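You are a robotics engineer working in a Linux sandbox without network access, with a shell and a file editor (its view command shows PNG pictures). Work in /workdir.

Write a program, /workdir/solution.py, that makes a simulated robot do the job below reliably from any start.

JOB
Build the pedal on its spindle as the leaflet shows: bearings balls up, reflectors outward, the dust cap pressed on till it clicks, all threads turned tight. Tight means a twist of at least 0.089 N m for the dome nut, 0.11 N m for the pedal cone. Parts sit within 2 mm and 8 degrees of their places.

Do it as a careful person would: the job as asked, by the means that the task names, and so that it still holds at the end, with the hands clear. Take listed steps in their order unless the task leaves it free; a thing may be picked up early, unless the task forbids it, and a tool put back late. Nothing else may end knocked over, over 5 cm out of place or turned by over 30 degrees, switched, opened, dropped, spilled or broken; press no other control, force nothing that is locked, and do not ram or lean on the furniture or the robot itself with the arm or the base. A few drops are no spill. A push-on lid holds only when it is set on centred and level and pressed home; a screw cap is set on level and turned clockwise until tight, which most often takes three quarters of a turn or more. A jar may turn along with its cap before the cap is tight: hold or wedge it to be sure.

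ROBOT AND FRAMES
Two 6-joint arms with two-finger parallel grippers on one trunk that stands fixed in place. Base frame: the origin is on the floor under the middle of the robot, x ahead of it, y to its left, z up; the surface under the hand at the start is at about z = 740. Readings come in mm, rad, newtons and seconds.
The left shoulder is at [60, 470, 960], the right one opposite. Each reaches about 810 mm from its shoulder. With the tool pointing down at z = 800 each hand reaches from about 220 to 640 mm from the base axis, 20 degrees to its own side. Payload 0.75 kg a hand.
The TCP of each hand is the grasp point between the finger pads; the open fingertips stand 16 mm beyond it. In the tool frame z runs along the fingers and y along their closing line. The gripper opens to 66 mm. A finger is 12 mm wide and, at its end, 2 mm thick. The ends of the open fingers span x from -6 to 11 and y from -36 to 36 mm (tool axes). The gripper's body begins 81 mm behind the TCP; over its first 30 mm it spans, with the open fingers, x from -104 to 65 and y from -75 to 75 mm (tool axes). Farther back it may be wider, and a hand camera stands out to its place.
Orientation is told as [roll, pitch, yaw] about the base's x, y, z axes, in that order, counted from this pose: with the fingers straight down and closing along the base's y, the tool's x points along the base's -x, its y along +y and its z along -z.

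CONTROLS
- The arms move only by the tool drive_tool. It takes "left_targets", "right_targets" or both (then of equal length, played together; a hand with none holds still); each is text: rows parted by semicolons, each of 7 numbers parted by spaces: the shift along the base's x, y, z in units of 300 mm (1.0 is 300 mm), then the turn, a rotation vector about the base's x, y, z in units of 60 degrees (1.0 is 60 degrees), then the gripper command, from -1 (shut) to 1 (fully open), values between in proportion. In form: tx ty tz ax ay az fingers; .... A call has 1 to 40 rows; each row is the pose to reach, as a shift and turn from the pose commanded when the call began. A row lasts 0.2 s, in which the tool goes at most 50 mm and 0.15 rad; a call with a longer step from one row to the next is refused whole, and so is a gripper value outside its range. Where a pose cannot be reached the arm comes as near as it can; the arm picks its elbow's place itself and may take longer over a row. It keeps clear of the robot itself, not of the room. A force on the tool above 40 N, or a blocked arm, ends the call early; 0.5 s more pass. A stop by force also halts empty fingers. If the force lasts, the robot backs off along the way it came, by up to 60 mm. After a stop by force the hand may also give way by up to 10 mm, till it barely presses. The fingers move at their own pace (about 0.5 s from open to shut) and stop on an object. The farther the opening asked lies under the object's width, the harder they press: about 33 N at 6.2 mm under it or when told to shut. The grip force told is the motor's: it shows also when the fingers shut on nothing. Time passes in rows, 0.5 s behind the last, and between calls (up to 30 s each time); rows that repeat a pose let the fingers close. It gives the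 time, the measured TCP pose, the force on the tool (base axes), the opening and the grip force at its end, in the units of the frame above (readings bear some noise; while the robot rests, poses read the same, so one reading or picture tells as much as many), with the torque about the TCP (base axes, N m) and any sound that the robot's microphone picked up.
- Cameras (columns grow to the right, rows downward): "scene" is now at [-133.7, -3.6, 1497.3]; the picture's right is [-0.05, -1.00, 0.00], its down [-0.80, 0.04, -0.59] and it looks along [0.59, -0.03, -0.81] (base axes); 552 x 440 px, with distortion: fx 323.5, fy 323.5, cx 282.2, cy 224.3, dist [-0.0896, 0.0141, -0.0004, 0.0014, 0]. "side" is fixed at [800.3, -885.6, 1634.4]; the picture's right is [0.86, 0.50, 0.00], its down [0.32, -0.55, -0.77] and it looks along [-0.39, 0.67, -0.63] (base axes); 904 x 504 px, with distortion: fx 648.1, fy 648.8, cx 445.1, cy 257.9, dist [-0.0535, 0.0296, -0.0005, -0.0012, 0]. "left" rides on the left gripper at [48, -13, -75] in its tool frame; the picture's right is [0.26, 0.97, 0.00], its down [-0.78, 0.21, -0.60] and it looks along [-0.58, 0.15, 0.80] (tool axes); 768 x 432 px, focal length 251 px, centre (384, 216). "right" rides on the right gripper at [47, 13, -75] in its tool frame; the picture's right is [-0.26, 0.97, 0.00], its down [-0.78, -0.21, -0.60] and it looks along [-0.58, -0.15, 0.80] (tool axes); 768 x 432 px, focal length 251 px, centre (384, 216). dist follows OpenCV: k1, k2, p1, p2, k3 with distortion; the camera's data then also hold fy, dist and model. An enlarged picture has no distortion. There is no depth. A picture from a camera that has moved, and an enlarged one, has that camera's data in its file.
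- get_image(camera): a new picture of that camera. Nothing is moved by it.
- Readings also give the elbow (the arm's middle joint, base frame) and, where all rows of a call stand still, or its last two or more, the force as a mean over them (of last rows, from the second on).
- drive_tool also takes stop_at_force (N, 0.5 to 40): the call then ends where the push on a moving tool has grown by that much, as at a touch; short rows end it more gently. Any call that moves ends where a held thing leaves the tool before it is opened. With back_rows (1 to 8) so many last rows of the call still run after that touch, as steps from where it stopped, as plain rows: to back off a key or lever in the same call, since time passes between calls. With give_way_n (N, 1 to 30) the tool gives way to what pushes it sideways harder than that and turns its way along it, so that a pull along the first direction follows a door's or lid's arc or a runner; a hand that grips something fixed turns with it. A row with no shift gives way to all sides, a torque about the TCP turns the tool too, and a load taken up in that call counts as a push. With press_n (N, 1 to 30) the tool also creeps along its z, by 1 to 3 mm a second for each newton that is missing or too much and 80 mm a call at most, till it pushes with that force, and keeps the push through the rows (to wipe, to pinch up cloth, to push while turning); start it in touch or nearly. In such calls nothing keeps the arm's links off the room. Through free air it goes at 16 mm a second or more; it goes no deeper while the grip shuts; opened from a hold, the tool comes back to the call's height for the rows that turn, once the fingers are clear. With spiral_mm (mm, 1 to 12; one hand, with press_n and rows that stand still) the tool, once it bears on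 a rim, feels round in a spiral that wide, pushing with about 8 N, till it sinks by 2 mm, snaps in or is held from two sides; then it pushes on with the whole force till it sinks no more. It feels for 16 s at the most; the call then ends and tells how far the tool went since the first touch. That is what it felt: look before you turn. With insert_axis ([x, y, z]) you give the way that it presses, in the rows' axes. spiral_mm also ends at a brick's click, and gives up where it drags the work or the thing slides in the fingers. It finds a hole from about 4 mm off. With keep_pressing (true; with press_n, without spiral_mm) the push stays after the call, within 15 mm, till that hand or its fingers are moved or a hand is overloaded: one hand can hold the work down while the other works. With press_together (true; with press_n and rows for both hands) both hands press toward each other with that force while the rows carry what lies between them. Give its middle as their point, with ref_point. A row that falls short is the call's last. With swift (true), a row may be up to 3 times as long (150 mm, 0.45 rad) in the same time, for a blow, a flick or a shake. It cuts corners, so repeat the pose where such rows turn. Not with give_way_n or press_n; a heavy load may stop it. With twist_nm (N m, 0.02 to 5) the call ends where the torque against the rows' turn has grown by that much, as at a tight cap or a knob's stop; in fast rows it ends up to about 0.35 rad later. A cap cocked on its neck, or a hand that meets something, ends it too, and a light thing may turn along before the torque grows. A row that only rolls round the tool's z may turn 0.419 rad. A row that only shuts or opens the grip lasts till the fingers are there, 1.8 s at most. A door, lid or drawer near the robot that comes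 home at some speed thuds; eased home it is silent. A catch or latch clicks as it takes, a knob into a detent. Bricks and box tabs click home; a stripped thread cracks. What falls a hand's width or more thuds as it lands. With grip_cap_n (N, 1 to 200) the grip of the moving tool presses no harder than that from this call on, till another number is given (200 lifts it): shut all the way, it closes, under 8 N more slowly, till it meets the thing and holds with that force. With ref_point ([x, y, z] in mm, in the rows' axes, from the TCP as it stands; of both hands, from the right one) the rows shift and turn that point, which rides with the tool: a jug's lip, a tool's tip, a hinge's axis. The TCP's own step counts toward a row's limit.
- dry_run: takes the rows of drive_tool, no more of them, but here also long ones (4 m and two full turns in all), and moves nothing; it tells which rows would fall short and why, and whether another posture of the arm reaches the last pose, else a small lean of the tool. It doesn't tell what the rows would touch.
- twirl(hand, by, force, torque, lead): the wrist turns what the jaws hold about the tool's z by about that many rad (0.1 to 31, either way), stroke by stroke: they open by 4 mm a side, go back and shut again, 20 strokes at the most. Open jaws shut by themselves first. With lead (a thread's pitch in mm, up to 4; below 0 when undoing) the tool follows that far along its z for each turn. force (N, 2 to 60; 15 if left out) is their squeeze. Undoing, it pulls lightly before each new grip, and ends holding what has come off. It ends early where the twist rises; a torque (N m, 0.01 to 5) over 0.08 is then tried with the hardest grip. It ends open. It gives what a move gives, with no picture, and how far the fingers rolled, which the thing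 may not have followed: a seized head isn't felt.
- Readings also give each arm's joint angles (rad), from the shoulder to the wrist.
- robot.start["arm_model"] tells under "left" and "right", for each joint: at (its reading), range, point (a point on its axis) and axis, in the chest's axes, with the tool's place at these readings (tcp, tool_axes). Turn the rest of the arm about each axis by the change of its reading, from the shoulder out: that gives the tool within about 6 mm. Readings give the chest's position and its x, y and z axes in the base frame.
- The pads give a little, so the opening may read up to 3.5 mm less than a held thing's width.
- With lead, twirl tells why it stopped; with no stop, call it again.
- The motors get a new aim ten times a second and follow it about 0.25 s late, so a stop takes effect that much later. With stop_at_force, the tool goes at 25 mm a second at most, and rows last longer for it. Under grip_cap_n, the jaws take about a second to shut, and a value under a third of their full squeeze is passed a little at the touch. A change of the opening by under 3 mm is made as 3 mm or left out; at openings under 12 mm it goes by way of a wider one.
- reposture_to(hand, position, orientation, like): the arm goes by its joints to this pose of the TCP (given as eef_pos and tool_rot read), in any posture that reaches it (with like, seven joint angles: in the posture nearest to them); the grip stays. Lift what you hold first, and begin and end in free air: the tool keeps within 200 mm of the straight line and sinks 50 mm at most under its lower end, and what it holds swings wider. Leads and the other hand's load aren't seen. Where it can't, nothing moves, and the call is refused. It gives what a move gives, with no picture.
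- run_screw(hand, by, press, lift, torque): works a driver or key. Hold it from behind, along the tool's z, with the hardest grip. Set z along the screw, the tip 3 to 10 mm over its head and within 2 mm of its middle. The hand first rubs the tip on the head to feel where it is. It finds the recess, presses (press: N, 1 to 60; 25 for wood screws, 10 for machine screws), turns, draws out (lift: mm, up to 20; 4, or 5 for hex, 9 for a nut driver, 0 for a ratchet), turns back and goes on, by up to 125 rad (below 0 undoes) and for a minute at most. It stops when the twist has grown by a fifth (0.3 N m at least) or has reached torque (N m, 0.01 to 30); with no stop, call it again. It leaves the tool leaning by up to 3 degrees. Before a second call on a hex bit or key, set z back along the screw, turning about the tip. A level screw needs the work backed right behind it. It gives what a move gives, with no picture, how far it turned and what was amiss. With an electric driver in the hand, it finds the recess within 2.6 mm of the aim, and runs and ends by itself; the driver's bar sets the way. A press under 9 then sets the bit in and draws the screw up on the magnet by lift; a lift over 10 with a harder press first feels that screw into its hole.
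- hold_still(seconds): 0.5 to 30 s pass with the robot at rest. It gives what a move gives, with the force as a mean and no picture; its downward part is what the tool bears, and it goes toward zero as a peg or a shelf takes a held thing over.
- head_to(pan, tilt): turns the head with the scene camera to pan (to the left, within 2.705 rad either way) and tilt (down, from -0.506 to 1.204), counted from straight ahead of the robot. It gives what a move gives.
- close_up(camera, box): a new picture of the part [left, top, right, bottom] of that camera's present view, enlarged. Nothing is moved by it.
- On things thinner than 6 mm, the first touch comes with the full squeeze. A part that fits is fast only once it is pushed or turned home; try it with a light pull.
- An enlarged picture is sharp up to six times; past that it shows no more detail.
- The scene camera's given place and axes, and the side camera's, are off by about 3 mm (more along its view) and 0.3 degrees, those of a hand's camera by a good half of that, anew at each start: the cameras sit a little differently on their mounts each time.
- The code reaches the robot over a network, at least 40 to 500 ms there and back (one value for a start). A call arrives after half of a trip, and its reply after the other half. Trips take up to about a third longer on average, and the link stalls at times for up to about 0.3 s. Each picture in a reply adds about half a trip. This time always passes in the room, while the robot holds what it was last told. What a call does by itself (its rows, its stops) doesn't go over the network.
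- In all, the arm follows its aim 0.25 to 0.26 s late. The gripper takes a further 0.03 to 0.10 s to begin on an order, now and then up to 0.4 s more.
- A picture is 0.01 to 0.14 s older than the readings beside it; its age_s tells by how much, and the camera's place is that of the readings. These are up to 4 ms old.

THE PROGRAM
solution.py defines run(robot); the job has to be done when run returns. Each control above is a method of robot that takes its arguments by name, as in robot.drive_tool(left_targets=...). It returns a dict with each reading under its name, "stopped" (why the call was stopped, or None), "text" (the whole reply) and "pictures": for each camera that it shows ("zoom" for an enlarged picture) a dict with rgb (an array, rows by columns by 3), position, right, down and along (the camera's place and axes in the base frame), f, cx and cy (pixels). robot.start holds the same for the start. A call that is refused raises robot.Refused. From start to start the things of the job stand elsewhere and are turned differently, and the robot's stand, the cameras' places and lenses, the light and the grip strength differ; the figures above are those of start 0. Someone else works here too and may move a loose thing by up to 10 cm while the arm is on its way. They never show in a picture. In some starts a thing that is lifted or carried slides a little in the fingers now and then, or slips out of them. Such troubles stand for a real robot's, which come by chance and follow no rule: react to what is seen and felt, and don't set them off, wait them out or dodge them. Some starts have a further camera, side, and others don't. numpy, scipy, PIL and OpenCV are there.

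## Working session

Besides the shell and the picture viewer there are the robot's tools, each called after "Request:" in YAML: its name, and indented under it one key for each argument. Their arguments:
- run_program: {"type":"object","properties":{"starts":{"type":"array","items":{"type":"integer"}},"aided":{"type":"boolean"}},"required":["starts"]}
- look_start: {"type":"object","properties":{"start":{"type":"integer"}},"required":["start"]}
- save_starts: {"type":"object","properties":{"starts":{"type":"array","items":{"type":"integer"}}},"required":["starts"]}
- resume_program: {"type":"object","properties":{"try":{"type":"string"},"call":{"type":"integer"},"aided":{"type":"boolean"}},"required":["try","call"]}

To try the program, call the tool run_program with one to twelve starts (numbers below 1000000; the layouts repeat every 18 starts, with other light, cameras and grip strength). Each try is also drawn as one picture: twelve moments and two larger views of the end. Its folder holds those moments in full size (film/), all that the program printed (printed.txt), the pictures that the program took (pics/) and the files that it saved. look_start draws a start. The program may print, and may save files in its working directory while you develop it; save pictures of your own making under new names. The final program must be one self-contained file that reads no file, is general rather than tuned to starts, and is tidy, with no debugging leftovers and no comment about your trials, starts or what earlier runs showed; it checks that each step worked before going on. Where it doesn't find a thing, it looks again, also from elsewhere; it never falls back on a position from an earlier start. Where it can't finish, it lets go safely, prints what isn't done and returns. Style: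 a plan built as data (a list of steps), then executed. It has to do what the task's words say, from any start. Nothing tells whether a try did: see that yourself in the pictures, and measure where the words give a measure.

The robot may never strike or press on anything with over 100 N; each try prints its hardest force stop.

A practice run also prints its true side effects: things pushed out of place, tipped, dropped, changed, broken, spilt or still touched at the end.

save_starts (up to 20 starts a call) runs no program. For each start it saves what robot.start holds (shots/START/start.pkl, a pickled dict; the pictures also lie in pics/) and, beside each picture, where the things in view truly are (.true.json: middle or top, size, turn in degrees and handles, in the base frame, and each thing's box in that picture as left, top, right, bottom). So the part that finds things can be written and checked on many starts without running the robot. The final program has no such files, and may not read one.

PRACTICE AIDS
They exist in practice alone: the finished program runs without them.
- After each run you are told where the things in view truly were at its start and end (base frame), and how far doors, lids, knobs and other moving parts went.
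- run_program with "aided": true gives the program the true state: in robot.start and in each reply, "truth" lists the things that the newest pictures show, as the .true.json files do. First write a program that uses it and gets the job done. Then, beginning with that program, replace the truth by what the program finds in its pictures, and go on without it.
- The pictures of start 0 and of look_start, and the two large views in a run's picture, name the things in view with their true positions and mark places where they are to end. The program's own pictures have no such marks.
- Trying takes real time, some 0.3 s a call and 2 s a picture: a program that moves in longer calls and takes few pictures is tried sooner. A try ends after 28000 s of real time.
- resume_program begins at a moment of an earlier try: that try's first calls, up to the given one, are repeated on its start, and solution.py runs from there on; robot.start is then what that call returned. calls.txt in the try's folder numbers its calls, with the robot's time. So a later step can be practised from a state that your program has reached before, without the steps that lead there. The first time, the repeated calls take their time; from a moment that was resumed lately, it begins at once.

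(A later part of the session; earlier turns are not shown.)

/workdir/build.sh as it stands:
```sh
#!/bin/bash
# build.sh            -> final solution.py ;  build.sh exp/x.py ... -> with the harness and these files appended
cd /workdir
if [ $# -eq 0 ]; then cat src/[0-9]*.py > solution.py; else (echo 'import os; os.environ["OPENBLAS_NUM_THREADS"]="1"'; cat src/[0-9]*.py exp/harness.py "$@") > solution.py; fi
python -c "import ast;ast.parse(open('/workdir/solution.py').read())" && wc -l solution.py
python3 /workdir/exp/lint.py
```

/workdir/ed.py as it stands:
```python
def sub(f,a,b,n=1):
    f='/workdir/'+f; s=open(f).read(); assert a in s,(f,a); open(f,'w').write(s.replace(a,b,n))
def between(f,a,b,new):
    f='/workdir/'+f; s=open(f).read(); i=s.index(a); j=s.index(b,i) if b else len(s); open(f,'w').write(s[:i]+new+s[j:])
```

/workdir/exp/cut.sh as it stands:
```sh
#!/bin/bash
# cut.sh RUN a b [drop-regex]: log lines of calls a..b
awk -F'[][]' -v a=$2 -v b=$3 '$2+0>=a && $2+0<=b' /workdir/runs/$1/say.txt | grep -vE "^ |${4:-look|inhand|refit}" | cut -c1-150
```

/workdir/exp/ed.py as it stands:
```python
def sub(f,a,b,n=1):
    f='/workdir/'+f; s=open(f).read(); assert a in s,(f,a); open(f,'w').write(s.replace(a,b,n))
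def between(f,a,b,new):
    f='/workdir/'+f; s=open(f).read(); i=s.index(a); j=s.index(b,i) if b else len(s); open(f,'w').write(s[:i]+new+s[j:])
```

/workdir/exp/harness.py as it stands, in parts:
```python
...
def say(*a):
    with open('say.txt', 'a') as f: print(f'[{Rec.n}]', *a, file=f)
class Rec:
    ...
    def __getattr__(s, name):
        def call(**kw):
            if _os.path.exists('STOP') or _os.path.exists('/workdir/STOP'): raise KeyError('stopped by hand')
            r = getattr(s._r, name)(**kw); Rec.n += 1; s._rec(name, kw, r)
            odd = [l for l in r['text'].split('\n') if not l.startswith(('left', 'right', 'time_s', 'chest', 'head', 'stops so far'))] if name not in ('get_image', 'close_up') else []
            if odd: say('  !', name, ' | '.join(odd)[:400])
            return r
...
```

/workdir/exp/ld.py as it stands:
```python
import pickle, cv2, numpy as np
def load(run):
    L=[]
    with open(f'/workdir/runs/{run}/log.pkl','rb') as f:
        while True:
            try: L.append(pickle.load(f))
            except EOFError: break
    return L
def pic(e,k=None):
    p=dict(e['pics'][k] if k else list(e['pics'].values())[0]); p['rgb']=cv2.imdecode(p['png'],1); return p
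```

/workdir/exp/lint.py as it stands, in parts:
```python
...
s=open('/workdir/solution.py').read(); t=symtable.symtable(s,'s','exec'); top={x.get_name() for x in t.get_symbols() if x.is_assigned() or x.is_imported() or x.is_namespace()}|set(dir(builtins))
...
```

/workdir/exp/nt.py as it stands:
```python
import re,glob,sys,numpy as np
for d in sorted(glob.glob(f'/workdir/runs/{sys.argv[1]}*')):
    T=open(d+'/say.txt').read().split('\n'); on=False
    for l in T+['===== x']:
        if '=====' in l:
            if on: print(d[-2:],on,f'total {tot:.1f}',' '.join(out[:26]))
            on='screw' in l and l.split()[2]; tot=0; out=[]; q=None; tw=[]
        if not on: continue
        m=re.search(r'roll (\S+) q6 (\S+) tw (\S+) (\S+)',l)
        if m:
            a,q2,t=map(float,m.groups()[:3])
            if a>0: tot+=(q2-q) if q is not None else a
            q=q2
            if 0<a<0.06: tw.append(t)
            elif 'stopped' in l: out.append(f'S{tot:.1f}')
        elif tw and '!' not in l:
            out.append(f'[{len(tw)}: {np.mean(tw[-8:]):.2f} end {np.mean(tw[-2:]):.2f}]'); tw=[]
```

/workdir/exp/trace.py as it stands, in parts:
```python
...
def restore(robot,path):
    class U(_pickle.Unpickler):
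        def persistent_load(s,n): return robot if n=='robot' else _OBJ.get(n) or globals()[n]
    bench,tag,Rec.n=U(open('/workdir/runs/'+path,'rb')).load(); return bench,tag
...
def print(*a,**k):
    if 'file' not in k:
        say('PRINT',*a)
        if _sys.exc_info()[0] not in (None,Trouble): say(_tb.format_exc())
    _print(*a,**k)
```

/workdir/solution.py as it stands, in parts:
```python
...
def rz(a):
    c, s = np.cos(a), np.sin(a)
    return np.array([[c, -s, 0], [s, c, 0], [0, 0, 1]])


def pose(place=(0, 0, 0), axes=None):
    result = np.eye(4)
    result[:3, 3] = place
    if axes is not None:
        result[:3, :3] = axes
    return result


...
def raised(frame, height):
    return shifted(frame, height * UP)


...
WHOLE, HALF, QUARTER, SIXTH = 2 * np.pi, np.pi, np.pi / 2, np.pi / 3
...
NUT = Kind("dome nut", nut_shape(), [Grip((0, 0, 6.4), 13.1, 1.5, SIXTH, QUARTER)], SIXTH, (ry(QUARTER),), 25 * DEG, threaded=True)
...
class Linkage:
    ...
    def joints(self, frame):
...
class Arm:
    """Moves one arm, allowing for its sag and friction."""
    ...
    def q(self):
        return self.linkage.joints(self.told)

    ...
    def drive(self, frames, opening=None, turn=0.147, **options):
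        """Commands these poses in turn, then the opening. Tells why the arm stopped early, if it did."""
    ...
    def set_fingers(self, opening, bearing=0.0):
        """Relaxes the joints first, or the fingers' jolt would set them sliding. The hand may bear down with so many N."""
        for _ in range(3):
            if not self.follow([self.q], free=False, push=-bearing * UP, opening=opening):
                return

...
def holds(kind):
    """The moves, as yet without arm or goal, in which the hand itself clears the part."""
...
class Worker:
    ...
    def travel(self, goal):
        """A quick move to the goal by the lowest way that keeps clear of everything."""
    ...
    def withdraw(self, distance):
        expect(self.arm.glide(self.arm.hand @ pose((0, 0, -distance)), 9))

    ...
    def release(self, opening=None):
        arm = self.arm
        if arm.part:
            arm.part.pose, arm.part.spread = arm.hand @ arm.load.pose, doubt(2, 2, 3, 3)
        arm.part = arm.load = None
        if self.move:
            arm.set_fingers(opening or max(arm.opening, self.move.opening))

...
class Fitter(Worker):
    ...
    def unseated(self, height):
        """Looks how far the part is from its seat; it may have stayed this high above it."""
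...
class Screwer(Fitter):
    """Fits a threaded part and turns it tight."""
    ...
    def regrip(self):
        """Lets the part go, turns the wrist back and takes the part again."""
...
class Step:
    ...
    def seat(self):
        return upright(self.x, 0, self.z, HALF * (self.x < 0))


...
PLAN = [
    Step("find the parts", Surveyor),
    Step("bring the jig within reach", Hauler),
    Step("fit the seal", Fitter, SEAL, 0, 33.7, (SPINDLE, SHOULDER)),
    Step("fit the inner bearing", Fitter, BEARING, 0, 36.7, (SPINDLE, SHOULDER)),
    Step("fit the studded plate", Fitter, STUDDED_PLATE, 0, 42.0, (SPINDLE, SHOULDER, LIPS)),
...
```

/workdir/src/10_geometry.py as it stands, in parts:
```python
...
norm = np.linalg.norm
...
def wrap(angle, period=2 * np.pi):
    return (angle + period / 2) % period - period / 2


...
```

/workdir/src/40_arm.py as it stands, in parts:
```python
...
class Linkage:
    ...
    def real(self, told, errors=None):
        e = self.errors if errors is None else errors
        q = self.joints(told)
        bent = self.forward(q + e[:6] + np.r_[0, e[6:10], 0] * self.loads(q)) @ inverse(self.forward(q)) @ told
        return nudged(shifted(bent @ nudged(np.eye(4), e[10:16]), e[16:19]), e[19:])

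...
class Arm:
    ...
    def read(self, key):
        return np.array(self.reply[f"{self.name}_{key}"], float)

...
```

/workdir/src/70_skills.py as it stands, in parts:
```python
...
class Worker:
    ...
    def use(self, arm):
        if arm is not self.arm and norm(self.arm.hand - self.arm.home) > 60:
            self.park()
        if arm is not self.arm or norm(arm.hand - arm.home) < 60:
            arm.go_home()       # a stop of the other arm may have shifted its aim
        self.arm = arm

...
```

```bash
cd /workdir && cat > exp/nt3.py <<'E'
from dev import *
import re
import matplotlib; matplotlib.use('Agg')
E
python3 -c "import matplotlib" ; for s in 4 3; do n=$(grep -m1 -A400 "===== 13" runs/039_start$s/say.txt | grep -m1 "torque grew" | sed 's/\].*//; s/\[//'); echo start $s $n; exp/cut.sh 039_start$s $((n-4)) $((n+90)) 'look|bands|glide|inhand|!|settle|refit' | awk '/roll 0.01/{c++; s=s" "$5"/"$7; g=$8; next} {if(c){print "   tight x"c": "s" gap "g; c=0; s=""} print substr($0,1,70)}' | head -22; done; grep -h heard runs/039_*/say.txt | cut -c1-100 | sed 's/^\[[0-9]*\]//' | sort | uniq -c
```

```text
start 4 976
[974]   fingers 9.1 -> 12.4 15.4N [0.1 0.2 -0.0 0.1 -0.1 0.1]
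[975]   fingers 9.1 -> 12.4 15.7N [0.0 0.1 -0.1 0.2 -0.1 0.1]
[976]   roll 1.56 q6 -1.144 tw -0.04 12.4 stopped in row 40 (right han
[977]   fingers 0.0 -> 12.0 33.0N [-0.2 -0.0 -0.2 0.0 0.0 0.3]
   tight x25:  -1.146/0.10 -1.145/0.08 -1.136/0.11 -1.124/0.10 -1.122/0.07 -1.113/0.12 -1.104/0.12 -1.098/0.08 -1.089/0.14 -1.079/0.13 -1.071/0.09 -1.067/0.09 -1.056/0.08 -1.047/0.13 -1.043/0.10 -1.035/0.11 -1.026/0.12 -1.017/0.13 -1.011/0.16 -1.003/0.13 -0.997/0.15 -0.988/0.15 -0.979/0.13 -0.972/0.17 -0.962/0.15 gap 12.0
[1003]   fingers 20.6 -> 21.0 0.0N [-0.1 0.3 -0.5 0.0 0.0 0.2]
[1004]   roll -1.05 q6 -1.999 tw -0.02 21.0 
[1014]   fingers 9.1 -> 12.4 16.3N [-0.5 -0.4 -0.8 -0.1 0.2 -0.1]
[1015]   fingers 9.1 -> 12.4 16.3N [0.1 0.8 -0.3 0.2 -0.1 0.1]
[1016]   roll 1.56 q6 -2.006 tw -0.03 12.4 stopped in row 3 (right han
[1017]   fingers 0.0 -> 12.0 32.8N [-0.2 0.0 -0.1 0.0 0.1 0.1]
   tight x25:  -2.005/0.05 -2.000/0.01 -1.993/0.05 -1.987/0.06 -1.972/0.06 -1.968/0.03 -1.955/0.01 -1.952/0.09 -1.946/0.02 -1.929/0.04 -1.925/0.02 -1.919/0.03 -1.910/0.06 -1.901/0.06 -1.896/0.02 -1.887/0.01 -1.878/0.06 -1.872/0.02 -1.867/0.04 -1.850/0.04 -1.846/-0.00 -1.842/-0.00 -1.828/0.04 -1.823/0.05 -1.819/0.03 gap 12.0
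[1043]   fingers 20.6 -> 21.0 0.1N [-0.2 0.1 0.0 0.1 0.1 0.1]
[1044]   roll -0.00 q6 -1.822 tw -0.04 21.0 
[1051]   fingers 9.1 -> 12.4 16.7N [0.0 0.0 0.0 0.0 0.0 0.0]
[1052]   fingers 9.1 -> 12.4 16.2N [-0.2 -0.0 -0.2 -0.0 -0.0 -0.0]
[1053]   roll 1.56 q6 -1.132 tw -0.03 12.4 stopped in row 20 (right ha
[1054]   fingers 0.0 -> 12.2 32.7N [-0.1 -0.0 -0.0 -0.1 -0.1 0.5]
   tight x6:  -1.140/0.07 -1.133/0.19 -1.133/0.19 -1.122/0.21 -1.120/0.20 -1.113/0.27 gap 12.2
[1061]   fingers 20.6 -> 20.2 0.0N [0.9 0.1 -0.3 0.0 -0.2 0.1]
[1064]   SEATED 0.1 from 0 dome nut 0.83 [-0.1 0.1 0.0 -0.1 -0.4 7.9] 
[1065]   travel [300 -480 1010] miss [1 0 1 -0 0 -1] cpu 0.0
start 3 1251
[1249]   fingers 9.1 -> 12.3 17.9N [0.1 0.4 -0.0 0.2 -0.0 -0.1]
[1250]   fingers 9.1 -> 12.3 18.2N [-0.3 -0.0 -0.2 0.1 0.0 -0.1]
[1251]   roll 1.56 q6 -1.142 tw -0.08 12.3 stopped in row 40 (right ha
[1252]   fingers 0.0 -> 12.0 33.2N [-0.1 0.2 -0.1 0.1 0.1 0.1]
   tight x25:  -1.138/0.05 -1.133/0.03 -1.126/0.04 -1.120/0.08 -1.113/0.05 -1.103/0.04 -1.094/0.01 -1.086/-0.00 -1.073/0.09 -1.070/0.03 -1.063/0.07 -1.053/0.08 -1.049/0.04 -1.033/0.02 -1.028/0.04 -1.024/0.04 -1.013/0.05 -1.007/0.01 -0.996/0.01 -0.988/0.05 -0.975/0.04 -0.975/0.02 -0.960/0.04 -0.955/0.07 -0.949/0.07 gap 12.0
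[1278]   fingers 20.6 -> 21.0 0.0N [-0.6 -1.4 0.2 -0.3 0.1 -0.1]
[1280]   roll -1.05 q6 -1.980 tw 0.03 21.0 
[1287]   fingers 9.1 -> 12.3 17.8N [-1.0 -0.2 -0.2 0.0 0.2 -0.4]
[1288]   fingers 9.1 -> 12.3 17.6N [-0.4 0.4 -0.3 0.2 -0.1 -0.1]
[1289]   roll 1.56 q6 -1.766 tw -0.03 12.3 stopped in row 7 (right han
[1290]   fingers 0.0 -> 12.3 32.8N [-0.1 -0.1 -0.1 0.0 0.1 0.1]
   tight x25:  -1.769/-0.01 -1.758/0.03 -1.753/0.02 -1.747/0.04 -1.739/0.06 -1.732/0.03 -1.723/0.05 -1.716/0.02 -1.707/0.06 -1.691/0.02 -1.687/0.02 -1.680/0.02 -1.671/0.06 -1.665/0.01 -1.656/0.00 -1.647/0.05 -1.640/-0.00 -1.631/0.01 -1.625/0.04 -1.617/0.07 -1.608/0.00 -1.599/0.02 -1.591/0.04 -1.583/0.02 -1.576/0.04 gap 12.0
[1316]   fingers 20.6 -> 20.2 0.0N [-0.4 0.1 0.0 0.1 0.1 0.5]
[1317]   roll -1.05 q6 -2.612 tw -0.01 20.2 
[1326]   fingers 9.1 -> 12.3 18.1N [-0.3 -0.3 -0.3 -0.1 0.1 0.0]
[1327]   fingers 9.1 -> 12.3 17.7N [0.1 -0.0 -0.2 -0.0 -0.2 0.1]
[1328]   roll 1.56 q6 -2.254 tw -0.03 12.3 stopped in row 11 (right ha
[1329]   fingers 0.0 -> 12.0 32.9N [-0.2 0.3 0.0 0.1 0.0 0.1]
   tight x7:  -2.254/0.12 -2.250/0.13 -2.245/0.18 -2.239/0.15 -2.233/0.15 -2.224/0.21 -2.219/0.24 gap 12.0
[1337]   fingers 20.6 -> 21.0 0.0N [-0.8 -0.4 0.1 -0.1 0.2 0.1]
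[1340]   SEATED 0.8 from 0 dome nut 0.79 [-0.7 -0.8 0.4 -0.1 0.1 14.4]
[1341]   travel [300 -480 1010] miss [2 0 1 -1 0 -0] cpu 0.0
      5    ! drive_tool heard: snap
      1    ! drive_tool heard: thud | stopped in row 7 (left hand): the held thing left the tool; the cTraceback (most recent call last):
  File "<string>", line 1, in <module>
    import matplotlib
ModuleNotFoundError: No module named 'matplotlib'
```

```bash
cd /workdir/exp && python3 - <<'E'
from dev import *
import re
for d in sorted(glob.glob('/workdir/runs/039*')):
    T=open(d+'/say.txt').read(); marks=[(int(a),int(b)) for a,b in re.findall(r'\[(\d+)\] ===== (\d+)',T)]+[(10**6,99)]
    if len(marks)<14: continue
    L=load(os.path.basename(d))
    for (a,k),(b,_) in zip(marks,marks[1:]):
        if k not in(13,14,16) or b-a>1000: continue
        name='cone' if k==16 else 'nut'; out=[]
        for e in L[a:b]:
            if e['call']=='get_image' and 'truth' in e:
                j=[t for t in e['truth'] if 'spindle' in t['name']]; c=[t for t in e['truth'] if name in t['name'] and 860<t['centre'][2]<871]
                if k==14: c=[t for t in c if norm(np.array(t['centre'][:2])-first)>10]
                if not c or not j: continue
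                t=c[0]
                if k==13: first=np.array(t['centre'][:2])
                w=[u for u in e['truth'] if ('washer' if k<16 else 'bearing') in u['name'] and norm(np.array(u['centre'])-t['centre'])<12]
                pl=[u for u in e['truth'] if 'studded' in u['name']]
                out.append(f"{wrap(t['yaw']-j[0]['yaw'],360):.0f}/"+(f"{wrap(t['yaw']-w[0]['yaw'],360):.0f}" if w else '')+(f"/p{wrap(pl[0]['yaw']-j[0]['yaw'],180):.0f},{pl[0]['tilt']},{pl[0]['centre'][2]-740:.0f}" if pl else '')+f" j{j[0]['yaw']:.0f}")
        print(d[-2:],k,out[0],'...',' | '.join(out[8 if k<16 else 4:]))
E
```

```text
Traceback (most recent call last):
  File "<stdin>", line 1, in <module>
  File "/workdir/exp/dev.py", line 4, in <module>
    for _f in sorted(glob.glob('/workdir/src/[0-9]*.py')): exec(compile(open(_f).read(),_f,'exec'))
                                                           ~~~~^^^^^^^^^^^^^^^^^^^^^^^^^^^^^^^^^^^^
  File "/workdir/src/10_geometry.py", line 14, in <module>
    from scipy.linalg import block_diag
  File "scipy/linalg/_cythonized_array_utils.pyx", line 11, in init scipy.linalg._cythonized_array_utils
  File "/workdir/exp/nt.py", line 2, in <module>
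    for d in sorted(glob.glob(f'/workdir/runs/{sys.argv[1]}*')):
                                               ~~~~~~~~^^^
IndexError: list index out of range
```

```bash
cd /workdir/exp && mv nt.py nut1.py && mv nt2.py nut2.py && rm -f nt3.py && rm -rf __pycache__/nt* && cat > nut3.py <<'E'
from dev import *
import re
for d in sorted(glob.glob('/workdir/runs/039*')):
    T=open(d+'/say.txt').read(); marks=[(int(a),int(b)) for a,b in re.findall(r'\[(\d+)\] ===== (\d+)',T)]+[(10**6,99)]
    if len(marks)<14: continue
    L=load(os.path.basename(d))
    for (a,k),(b,_) in zip(marks,marks[1:]):
        if k not in(13,14,16) or b-a>1000: continue
        name='cone' if k==16 else 'nut'; out=[]
        for e in L[a:b]:
            if e['call']=='close_up' and 'truth' in e:
                j=[t for t in e['truth'] if 'spindle' in t['name']]; c=[t for t in e['truth'] if name in t['name'] and 860<t['centre'][2]<871]
                if k==14: c=[t for t in c if norm(np.array(t['centre'][:2])-first)>10]
                if not c or not j: continue
                t=c[0]
                if k==13: first=np.array(t['centre'][:2])
                w=[u for u in e['truth'] if ('washer' if k<16 else 'bearing') in u['name'] and norm(np.array(u['centre'])-t['centre'])<12]
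                pl=[u for u in e['truth'] if 'studded' in u['name']]
                out.append(f"{wrap(t['yaw']-j[0]['yaw'],360):.0f}/"+(f"{wrap(t['yaw']-w[0]['yaw'],360):.0f}" if w else '')+(f"/p{wrap(pl[0]['yaw']-j[0]['yaw'],180):.0f},{pl[0]['tilt']},{pl[0]['centre'][2]-740:.0f}" if pl else '')+f" j{j[0]['yaw']:.0f}")
        if out: print(d[-2:],k,out[0],'...',' | '.join(out[8 if k<16 else 4:]))
E
python3 nut3.py
```

```text
t1 13 149//p-1,0,83 j-55 ... 145/177/p-1,0,83 j-55
t1 14 -31//p-1,0,83 j-55 ... -36/0/p-1,0,83 j-55 | -50/-12/p0,0,83 j-55 | -63/-24/p-1,0,83 j-55 | -100/-58/p-1,0,83 j-55 | -115/-69/p-1,0,83 j-55 | -124/-79/p1,0,83 j-55 | -136/-88/p-1,0,83 j-55 | -148/-98/p-1,0,83 j-55 | -159/-108/p-1,0,83 j-55 | -166/-113/p-1,0,83 j-55
t1 16 165/-159/p-1,0,83 j-55 ... 105/141/p-1,0,83 j-55 | 174/-149/p-1,0,83 j-55
11 13 -120//p1,1,83 j170 ... -133/89/p-1,0,83 j170 | -166/57/p-1,0,83 j170
11 14 -121//p-1,0,83 j170 ... -131/43/p0,0,83 j170 | -143/33/p0,0,83 j170 | -155/24/p0,0,83 j170 | -163/17/p-1,0,83 j170
11 16 175//p-1,0,83 j170 ... 83/-67/p-1,0,82 j170 | 139/-11/p-1,0,82 j170 | 62/-88/p-1,0,82 j170 | 58/-92/p-1,0,82 j170
t3 13 150//p-1,0,83 j179 ... 148/30/p1,0,83 j179 | 125/9/p0,0,83 j179 | 103/-12/p-1,0,83 j179
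t3 14 -31//p0,0,83 j179 ... -39/-174/p-2,0,82 j179 | -41/-177/p0,0,82 j179
t3 16 -167//p0,0,82 j179 ... 102/-19/p1,0,82 j178 | 158/37/p1,0,82 j178
t4 13 -178//p1,0,83 j153 ... 179/21/p0,0,83 j153 | 168/11/p0,0,83 j153 | 129/-26/p0,0,83 j153
t4 14 0//p0,0,82 j153 ... -2/-150/p-1,0,83 j153 | -16/-163/p-1,0,83 j153 | -27/-171/p-1,0,83 j153 | -41/178/p-1,1,83 j153 | -53/169/p-1,0,83 j153 | -64/160/p-1,0,83 j153 | -75/152/p-1,0,83 j153 | -86/143/p-1,0,83 j153 | -89/140/p1,0,83 j153
t4 16 16//p1,0,83 j153 ... -77/132/p1,0,82 j153 | 24/-127/p1,0,82 j153
t5 13 -1//p-1,0,83 j-22 ... -16/105/p-1,0,82 j-22 | -20/103/p-1,0,82 j-22
t5 14 119//p-1,0,82 j-22 ... 97/56/p1,0,83 j-23
t7 13 -150//p0,0,83 j-105 ... -152/137/p-1,1,83 j-106 | 160/90/p-1,0,83 j-106
t7 14 -149//p1,1,83 j-106 ... -152/143/p-1,0,83 j-106 | -165/133/p-1,0,82 j-106 | -176/122/p-1,0,83 j-106 | 172/110/p0,0,83 j-106 | 160/102/p-1,0,82 j-106 | 160/102/p-1,0,83 j-106
t7 16 -18/-79/p-1,0,83 j-106 ... -91/-152/p-1,0,83 j-106 | -4/-65/p-1,0,82 j-106
```

```bash
cd /workdir && for s in 1 11 3 4 5 7; do for k in 13 14 16; do echo -n "t$s $k: "; awk -v k="===== $k " -v k2="===== $((k+1)) " 'index($0,k){on=1} index($0,k2){on=0} on' runs/039_start$s/say.txt | grep " roll " | grep -v "roll 0.01\|roll -" | head -40| awk '{if(NR==1) printf "first %s |", $3; if($9=="stopped") printf " [%s q%s r%s]", $3,$5,$12} END{print ""}' | cut -c1-200; done; done; python3 exp/nut1.py 03[2-8] | cut -c1-300
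```

```text
t1 13: first 4.91 | [1.56 q-1.208 r38]
t1 14: first 4.78 | [1.56 q-1.222 r38] [1.56 q-2.023 r3] [1.56 q-1.783 r4] [1.56 q-2.168 r14] [1.56 q-1.925 r4] [1.56 q-1.736 r3] [1.56 q-2.602 r3] [1.56 q-2.412 r3] [1.56 q-2.210 r3] [1.56 q-2.022 r3]
t1 16: first 4.85 |
t11 13: first 5.04 | [1.56 q-1.312 r36] [1.56 q-1.582 r17]
t11 14: first 4.90 | [1.56 q-1.240 r38] [1.56 q-2.075 r3] [1.56 q-1.880 r3] [1.56 q-1.617 r4]
t11 16: first 4.96 | [1.56 q-1.434 r35] [1.56 q-2.514 r5]
t3 13: first 4.62 | [1.56 q-1.142 r40] [1.56 q-1.766 r7] [1.56 q-2.254 r11]
t3 14: first 4.70 | [1.56 q-1.087 r40] [1.56 q-1.927 r3]
t3 16: first 4.64 |
t4 13: first 4.68 | [1.56 q-1.144 r40] [1.56 q-2.006 r3] [1.56 q-1.132 r20]
t4 14: first 4.77 | [1.56 q-1.251 r38] [1.56 q-2.033 r4] [1.56 q-1.843 r3] [1.56 q-1.617 r3] [1.56 q-2.428 r3] [1.56 q-2.254 r3] [1.56 q-2.035 r3] [1.56 q-1.874 r3] [1.56 q-1.703 r3]
t4 16: first 4.72 | [1.56 q1.854 r35]
t5 13: first 4.64 | [1.56 q-0.895 r6] [1.56 q-1.678 r4]
t5 14: first 4.68 |
t5 16: first 4.92 |
t7 13: first 4.85 | [1.56 q-1.338 r35] [1.56 q-1.325 r24]
t7 14: first 4.81 | [1.56 q-1.287 r36] [1.56 q-2.080 r4] [1.56 q-1.912 r3] [1.56 q-1.707 r3] [1.56 q-2.541 r3] [1.56 q-2.348 r3]
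t7 16: first 4.81 |
```

```bash
cd /workdir && ls runs/039_start1/pics | sed -n 7,16p; ls runs/039_start1/pics | wc -l; head -12 runs/039_start1/calls.txt | cut -c1-150; ls runs/039_start1/*.pkl | tr '\n' ' '; ls -la runs/039_start1/snap_957.pkl; grep "===== 14" runs/039_start1/say.txt; sed -n 150,233p src/20_shape.py; df -h /workdir | tail -1
```

```text
000_side.json
000_side.png
004_scene.json
004_scene.png
005_zoom.json
005_zoom.png
006_zoom.json
006_zoom.png
007_zoom.json
007_zoom.png
904
1 2.0 s reposture_to
2 3.7 s reposture_to
3 4.9 s head_to
4 5.0 s get_image
5 5.2 s close_up
6 10.0 s close_up
7 10.3 s close_up
8 10.8 s close_up
9 11.4 s close_up
10 16.7 s close_up
11 18.3 s close_up
12 26.2 s close_up
runs/039_start1/log.pkl runs/039_start1/snap_0.pkl runs/039_start1/snap_13.pkl runs/039_start1/snap_1459.pkl runs/039_start1/snap_1504.pkl runs/039_start1/snap_1607.pkl runs/039_start1/snap_162.pkl runs/039_start1/snap_261.pkl runs/039_start1/snap_333.pkl runs/039_start1/snap_389.pkl runs/039_start1/snap_429.pkl runs/039_start1/snap_487.pkl runs/039_start1/snap_559.pkl runs/039_start1/snap_703.pkl runs/039_start1/snap_761.pkl runs/039_start1/snap_806.pkl runs/039_start1/snap_841.pkl runs/039_start1/snap_87.pkl runs/039_start1/snap_960.pkl [960] ===== 14 screw on the second dome nut real 1879 cpu 98
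        (middle, radius), (planes, firsts) = self.bounds, self.planes
        rays = eye - points
        share = np.clip(np.sum((middle - points) * rays, 1) / np.sum(rays * rays, 1), 0, 1)
        near = np.flatnonzero(norm(points + share[:, None] * rays - middle, axis=1) < radius)
        if len(near):
            room = planes[:, 3:] - skin - planes[:, :3] @ points[near].T
            rate = planes[:, :3] @ rays[near].T
            crossing = room / np.where(abs(rate) < 1e-9, 1e-9, rate)
            enter = np.maximum.reduceat(np.where(rate <= -1e-9, crossing, 0), firsts)
            leave = np.minimum.reduceat(np.where(rate > -1e-9, crossing, 1), firsts)
            hidden[near] = np.any(np.maximum(enter, 0) < np.minimum(leave, 1), axis=0)
        return hidden

    @cached_property
    def cloud(self):
        """Points all over the shape."""
        rings = [self.rods[:, :3] + self.rods[:, 3:4] * heading(angle) for angle in np.arange(6) * np.pi / 3]
        points = np.vstack([self.corners, self.edges[:, :3], *rings])
        return points[np.unique(np.round(points / 2.5), axis=0, return_index=True)[1]]

    @cached_property
    def bounds(self):
        """The middle and radius of a ball that holds the shape."""
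        middle = (self.corners.min(0) + self.corners.max(0)) / 2
        return middle, norm(self.corners - middle, axis=1).max()

    @cached_property
    def planes(self):
        """The half spaces of all solids, and where each solid's begin."""
        return np.vstack(self.solids), np.cumsum([0] + [len(solid) for solid in self.solids[:-1]])

    def gap(self, points):
        """About how far each point (in the shape's axes) lies outside the shape."""
        planes, firsts = self.planes
        return np.maximum.reduceat(planes[:, :3] @ points.T - planes[:, 3:], firsts).min(0)


def polygon(x, y, radius, count, phase=0.0):
    return [[x, y] + radius * heading(phase + 2 * np.pi * k / count)[:2] for k in range(count)]


def rectangle(x, y, length, width):
    return [(x + i * length / 2, y + j * width / 2) for i, j in ((-1, -1), (1, -1), (1, 1), (-1, 1))]


@dataclass(eq=False)
class Body:
    """A shape at a pose. A body with a spread, the covariance of its pose, is free in a fit."""
    shape: Shape
    pose: np.ndarray
    spread: np.ndarray = None
    name: str = ""
    support: float = 0.0

    def moved(self, frame=None, spread=None):
        return Body(self.shape, self.pose if frame is None else frame, spread, self.name, self.support)

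    def hides(self, points, eye):
        back = inverse(self.pose)
        return self.shape.hides(carry(back, points), carry(back, eye))

    def gap(self, points):
        return self.shape.gap(carry(inverse(self.pose), points))

    @property
    def cloud(self):
        return carry(self.pose, self.shape.cloud)

    @property
    def corners(self):
        return carry(self.pose, self.shape.corners)

    @property
    def middle(self):
        return carry(self.pose, self.shape.bounds[0])

    def surroundings(self, margin):
        return np.vstack([self.corners + way for way in around((0, 0, 0), margin)])

    @property
    def place(self):
        return self.pose[:3, 3]


/dev/vda        252G  5.8G   76G   8% /ls: cannot access 'runs/039_start1/snap_957.pkl': No such file or directory
```

```bash
cd /workdir && cat > exp/rp.py <<'E'
"robot that replays a logged run"
import sys,os,glob,pickle,cv2
sys.path.insert(0,'/workdir/exp')
from ld import load
class Replay:
    class Refused(Exception): pass
    def __init__(s,run): s.run=run; s.L={e['n']:e for e in load(run)}; s.n=min(s.L); s.start=s.reply(s.n)
    def reply(s,n):
        e=dict(s.L[n]); e['pictures']={}
        for c,p in e.pop('pics').items():
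            f=f'/workdir/runs/{s.run}/pics/{n:03d}_{c}.png'
            e['pictures'][c]={**{k:v for k,v in p.items() if k!='png'},'rgb':cv2.imread(f)[...,::-1].copy() if os.path.exists(f) else cv2.imdecode(p['png'],1)}
        return e
    def __getattr__(s,name):
        if name.startswith('__'): raise AttributeError(name)
        def call(**kw):
            s.n+=1
            if s.L[s.n]['call']!=name: raise KeyError(f'diverged at {s.n}: {name} for {s.L[s.n]["call"]}')
            return s.reply(s.n)
        return call
E
cat > exp/dump.py <<'E'
"replays runs with their own program and dumps the worker before each look of interest: dumps/RUN/N_method.pkl"
from rp import *
for run in sys.argv[1:]:
    d=f'/workdir/dumps/{run}'; os.system(f'rm -rf {d}'); os.makedirs(d); os.chdir(d)
    G={'__name__':'__main__'}; exec(compile(open(f'/workdir/runs/{run}/solution.py').read(),'sol','exec'),G)
    G['_draw']=lambda *a,**k:None
    def rec(s,name,kw,r):
        if 'truth' in r: G['Rec'].truth=r['truth']
        if G['Rec'].n>1800: raise KeyError
    G['Rec']._rec=rec
    def dumper(name):
        def f(w,*a,**k):
            b=getattr(w,'bench',w)
            for arm in b.arms: arm.reply={k:v for k,v in arm.reply.items() if k!='pictures'}
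            with open(f"{G['Rec'].n:04d}_{name}.pkl",'wb') as f: G['_P'](f).dump((w,a,k))
        return f
    for c,name in(('Fitter','inspect'),('Fitter','unseated'),('Worker','travel'),('Bench','study'),('Bench','track_landmarks'),('Fitter','recover')): G['_wrap'](G[c],name,dumper(name))
    G['run'](Replay(run))
E
(cd exp; OMP_NUM_THREADS=1 nohup python3 dump.py 039_start1 039_start13 039_start2 039_start4 > /tmp/d1.txt 2>&1 &) ; (cd exp; OMP_NUM_THREADS=1 nohup python3 dump.py 039_start3 039_start11 039_start7 039_start5 > /tmp/d2.txt 2>&1 &)
cat > exp/e13.py <<'E'
def run(robot):
    robot=Rec(robot); b,tag=restore(robot,'039_start1/snap_960.pkl')
    try:
        step=PLAN[13]; w=Screwer(b,step); w.part=part=[p for p in b.fitted if p.kind is NUT][0]; w.site,part.seat=part.seat,None
        w.seat=b.jig.pose@w.site; arm=b.arms[1]
        w.move=replace(min((m for m in holds(NUT) if abs(m.pitch)<0.01),key=lambda m:abs(arm.linkage.joints(w.seat@m.hold)[5]+1)),arm=arm,final=True)
        w.use(arm); arm.opening=w.loose; w.travel(raised(w.seat,25)@w.move.hold); w.unseated(0)
        global STROKE_END
        STROKE_END=1.0
        def truth(tag):
            robot.close_up(camera='right',box=[200,100,560,302]); j=[t for t in Rec.truth if 'spindle' in t['name']]
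            say('TRUTH',tag,[(t['name'].split()[-1],t['centre'][2],t['yaw']-(j[0]['yaw'] if j else 0)) for t in Rec.truth if norm(np.array(t['centre'])-part.place)<16])
        def prof(step,n,limit):
            out=[]; q=arm.q[5]
            for _ in range(n):
                Arm.drive(arm,[arm.command@pose((0,0,step/WHOLE),rz(step))],turn=0.4); out.append(arm.twist)
                if abs(np.mean(out[-2:]))>limit and len(out)>1: break
            say(f'PROF {step} turned {np.degrees(arm.q[5]-q):.1f} gap {arm.gap} Fz {arm.read("wrist_force")[2]:.0f}:',' '.join(f'{100*t:.0f}' for t in out))
        w.regrip(); arm.set_fingers(0,bearing=8); truth('start')
        prof(0.008,20,0.25); truth('again')
        prof(-0.008,16,0.4); prof(-0.03,14,0.4); truth('undone')
        w.regrip(); arm.set_fingers(0,bearing=8)
        prof(0.02,30,0.10); truth('gentle'); prof(-0.008,14,0.4); truth('undone')
        arm.set_fingers(0,bearing=-10)
        prof(0.015,20,0.3); truth('pulling')
        arm.set_fingers(0,bearing=20)
        prof(0.015,15,0.3); truth('bearing')
        for k in range(4):
            w.regrip(); arm.set_fingers(0,bearing=4); prof(0.02,20,0.33); truth('on')
        prof(-0.008,20,0.4); prof(-0.03,30,0.4); truth('undone'); prof(-0.06,15,0.4); truth('undone')
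        prof(0.05,35,0.2); truth('on')
        w.release(w.loose); w.withdraw(25)
    except Exception: say(_tb.format_exc())
E
python3 - <<'E'
from ed import *
sub('exp/harness.py',"raise KeyError('stopped by hand')","raise KeyError('stopped by hand')\n            if _time.time() - _T0 > 7200: raise KeyError('out of real time')",1)
E
./build.sh exp/trace.py exp/e13.py; sleep 20; cat /tmp/d1.txt; tail -3 dumps/039_start1/say.txt
```

```text
2526 solution.py
[2]   bands [0.0 0.0 0.0 0.0 0.0 0.0 0.0 0.0 0.0 0.0 0.0 0.0]
[9]   match reflector 0.23 [448 -509 741] tilt 9
[10]   match reflector 0.28 [539 -360 743] tilt 5
```

```bash
cd /workdir && head -8 runs/039_start1/say.txt; sleep 15; cat /tmp/d1.txt; head -8 dumps/039_start1/say.txt; tail -3 dumps/*/say.txt | cut -c1-150; cd exp; python3 -c "
from rp import *
import numpy as np
r=Replay('039_start1'); 
for n in (4,5,6):
    e=r.L[n]; p=list(e['pics'].values())[0]; a=cv2.imdecode(p['png'],1); b=list(r.reply(n)['pictures'].values())[0]['rgb']; print(n,a.shape,b.shape,abs(a.astype(int)-b).mean())"
```

```text
[0] ===== 0 find the parts real 0 cpu 1
[1]   bands [0.0 0.0 0.0 0.0 0.0 0.0 0.0 0.0 0.0 0.0 0.0 0.0]
[2]   bands [0.0 0.0 0.0 0.0 0.0 0.0 0.0 0.0 0.0 0.0 0.0 0.0]
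[9]   match reflector 0.76 [461 -296 749] tilt 0
[9]   match reflector 0.78 [451 -342 749] tilt 0
[9]   match seal 1.04 [373 -138 757] tilt 0
[9]   match bearing 0.73 [362 -194 758] tilt 0
[9]   match bearing 0.71 [409 -260 758] tilt 0
[0] ===== 0 find the parts real 0 cpu 0
[1]   bands [0.0 0.0 0.0 0.0 0.0 0.0 0.0 0.0 0.0 0.0 0.0 0.0]
[2]   bands [0.0 0.0 0.0 0.0 0.0 0.0 0.0 0.0 0.0 0.0 0.0 0.0]
[9]   match reflector 0.23 [448 -509 741] tilt 9
[10]   match reflector 0.28 [539 -360 743] tilt 5
[11]   match reflector 0.48 [522 164 751] tilt 86
[11]   match reflector 0.23 [448 -509 741] tilt 9
4 (440, 552, 3) (440, 552, 3) 0.9340497364953887
5 (443, 552, 3) (443, 552, 3) 0.9780495850645031
6 (443, 552, 3) (443, 552, 3) 0.8982631050915475tail: option used in invalid context -- 3
```

```bash
cd /workdir && pkill -f dump.py; cd exp; cat > /tmp/t.py <<'E'
import sys; sys.path.insert(0,'/workdir/exp')
from rp import *
import numpy as np
r=Replay('039_start1')
for n in range(4,14):
    e=r.L[n]; p=list(e['pics'].values())[0]; a=cv2.imdecode(p['png'],1); b=list(r.reply(n)['pictures'].values())[0]['rgb']; print(n,e['kw'],a.shape,b.shape,abs(a.astype(int)-b).mean() if a.shape==b.shape else '')
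E
python3 /tmp/t.py; ls ../runs/039_start1/pics | grep png | head -30 | tr '\n' ' '
```

```text
4 {'camera': 'scene'} (440, 552, 3) (440, 552, 3) 0.9340497364953887
5 {'camera': 'scene', 'box': [114, 52, 450, 320]} (443, 552, 3) (443, 552, 3) 0.9780495850645031
6 {'camera': 'scene', 'box': [239, 164, 331, 238]} (443, 552, 3) (443, 552, 3) 0.8982631050915475
7 {'camera': 'scene', 'box': [305, 195, 400, 271]} (443, 552, 3) (443, 552, 3) 0.7816040719294228
8 {'camera': 'scene', 'box': [167, 172, 267, 251]} (443, 552, 3) (443, 552, 3) 0.0
9 {'camera': 'scene', 'box': [278, 164, 442, 294]} (443, 552, 3) (443, 552, 3) 39.25004634627758
10 {'camera': 'scene', 'box': [302, 182, 394, 255]} (443, 552, 3) (443, 552, 3) 37.562683340421586
11 {'camera': 'scene', 'box': [127, 143, 286, 270]} (443, 552, 3) (443, 552, 3) 39.10428457704932
12 {'camera': 'scene', 'box': [114, 52, 451, 321]} (443, 552, 3) (443, 552, 3) 0.0
000_left.png 000_right.png 000_scene.png 000_side.png 004_scene.png 005_zoom.png 006_zoom.png 007_zoom.png 009_zoom.png 010_zoom.png 011_zoom.png 013_zoom.png 014_zoom.png 020_zoom.png 021_left.png 023_left.png 025_left.png 041_zoom.png 043_zoom.png 044_zoom.png 045_zoom.png 046_zoom.png 050_left.png 052_left.png 055_left.png 069_zoom.png 070_zoom.png 071_zoom.png 072_zoom.png 073_zoom.png Traceback (most recent call last):
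  File "/tmp/t.py", line 6, in <module>
    e=r.L[n]; p=list(e['pics'].values())[0]; a=cv2.imdecode(p['png'],1); b=list(r.reply(n)['pictures'].values())[0]['rgb']; print(n,e['kw'],a.shape,b.shape,abs(a.astype(int)-b).mean() if a.shape==b.shape else '')
                ~~~~~~~~~~~~~~~~~~~~~~~~^^^
IndexError: list index out of range
```

```bash
cd /workdir/exp; python3 - <<'E'
import sys; sys.path.insert(0,'/workdir/exp')
from rp import *
import numpy as np
r=Replay('039_start1')
F=sorted([f for f in glob.glob('/workdir/runs/039_start1/pics/*.png') if '/000_' not in f],key=lambda f:int(os.path.basename(f).split('_')[0]))
N=[n for n,e in r.L.items() if e['pics'] and n]
print(len(F),len(N))
for c in('zoom','left','right','scene'):
    f=[x for x in F if c in x]; n=[k for k in N if c in r.L[k]['pics']]
    print(c,len(f),len(n),[round(abs(cv2.imread(a)[...,::-1].astype(int)-cv2.imdecode(r.L[k]['pics'][c]['png'],1)).mean(),1) for a,k in list(zip(f,n))[::25]])
E
```

```text
448 448
zoom 243 243 [np.float64(1.0), np.float64(0.9), np.float64(1.0), np.float64(1.0), np.float64(0.9), np.float64(1.0), np.float64(1.0), np.float64(0.9), np.float64(1.0), np.float64(0.9)]
left 58 58 [np.float64(1.2), np.float64(1.1), np.float64(1.1)]
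right 146 146 [np.float64(1.0), np.float64(1.1), np.float64(1.1), np.float64(1.0), np.float64(1.0), np.float64(1.2)]
scene 1 1 [np.float64(0.9)]
```

```bash
cd /workdir; python3 - <<'E'
from ed import *
sub('exp/rp.py',"s.n=min(s.L); s.start=s.reply(s.n)","s.n=min(s.L); s.index(); s.start=s.reply(s.n)\n    def index(s):\n        s.files={}; F=sorted(glob.glob(f'/workdir/runs/{s.run}/pics/*.png'),key=lambda f:int(os.path.basename(f).split('_')[0]))\n        for c in('zoom','left','right','scene','side'): s.files.update(zip([(n,c) for n,e in s.L.items() if c in e['pics']],[f for f in F if f.endswith(c+'.png')]))",1)
sub('exp/rp.py',"f=f'/workdir/runs/{s.run}/pics/{n:03d}_{c}.png'","f=s.files.get((n,c),'')",1)
E
(cd exp; OMP_NUM_THREADS=1 nohup python3 dump.py 039_start1 039_start13 039_start2 039_start4 > /tmp/d1.txt 2>&1 &) ; (cd exp; OMP_NUM_THREADS=1 nohup python3 dump.py 039_start3 039_start11 039_start7 039_start5 > /tmp/d2.txt 2>&1 &) ; sleep 75; cat /tmp/d1.txt; tail -n 2 dumps/039_start1/say.txt; n=$(wc -l < dumps/039_start1/say.txt); sed -n "$((n-1)),${n}p" runs/039_start1/say.txt; du -sh dumps
```

```text
[836]   fingers 23.9 -> 23.9 0.1N [-0.1 -0.2 0.0 0.0 0.0 0.0]
[837]   glide [0.3 -0.0 2.1 0.1 -0.2 0.0] F [-2 -3 -8] 23.9
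[836]   fingers 23.9 -> 23.9 0.1N [-0.1 -0.2 0.0 0.0 0.0 0.0]
[837]   glide [0.3 -0.0 2.1 0.1 -0.2 0.0] F [-2 -3 -8] 23.9
117M	dumps
```

Request:
resume_program:
  try: "039_start1"
  call: 960
  aided: true

```text
start 1: the program ran to its end; ended at 1337 s after 321 calls; force stops 1, the hardest at 40 N; side effects: none; picture: runs/040_start1/film.png
truly, at the start (base frame, mm): pedal spindle middle [522.0, -14.0, 805.0], turned -58.0 degrees; blue seal middle [370.0, -141.0, 758.0], turned -102.0 degrees; pedal bearing middle [358.0, -197.0, 760.0], turned -102.0 degrees; studded end plate middle [642.0, 215.0, 785.0], turned -9.0 degrees; pedal barrel middle [528.0, 149.0, 782.0], turned -177.0 degrees; rubber tread block middle [509.0, 237.0, 782.0], turned 75.0 degrees; amber reflector middle [457.0, -298.0, 779.0], turned -102.0 degrees; rubber tread block middle [473.0, 177.0, 782.0], turned -170.0 degrees; amber reflector middle [447.0, -345.0, 779.0], turned -102.0 degrees; outer end plate middle [479.0, 298.0, 762.0], turned -104.0 degrees; pedal washer middle [346.0, -255.0, 759.0], turned -102.0 degrees; pedal washer middle [335.0, -309.0, 759.0], turned -102.0 degrees; pedal bearing middle [405.0, -262.0, 760.0], turned -102.0 degrees; dome nut middle [456.0, -229.0, 756.0], turned 90.0 degrees; dome nut middle [400.0, -203.0, 756.0], turned -46.0 degrees; pedal cone middle [310.0, -201.0, 744.0], turned -75.0 degrees
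truly, at the end (base frame, mm): pedal spindle middle [358.0, -12.0, 805.0], turned -55.0 degrees; blue seal middle [358.0, -12.0, 775.0], turned -84.0 degrees; pedal bearing middle [358.0, -12.0, 780.0], turned -94.0 degrees; studded end plate middle [357.0, -11.0, 823.0], turned -56.0 degrees; pedal barrel middle [358.0, -12.0, 818.0], turned 157.0 degrees; rubber tread block middle [339.0, 16.0, 818.0], turned 121.0 degrees; amber reflector middle [380.0, -46.0, 821.0], turned -56.0 degrees; rubber tread block middle [375.0, -39.0, 818.0], turned -56.0 degrees; amber reflector middle [332.0, 89.0, 746.0], turned 160.0 degrees; outer end plate middle [358.0, -12.0, 855.0], turned -56.0 degrees; pedal washer middle [375.0, -38.0, 855.0], turned -87.0 degrees; pedal washer middle [339.0, 15.0, 855.0], turned -92.0 degrees; pedal bearing middle [405.0, -262.0, 760.0], turned -102.0 degrees; dome nut middle [456.0, -229.0, 756.0], turned 90.0 degrees; dome nut middle [375.0, -38.0, 863.0], turned 68.0 degrees; pedal cone middle [310.0, -201.0, 744.0], turned -75.0 degrees
```

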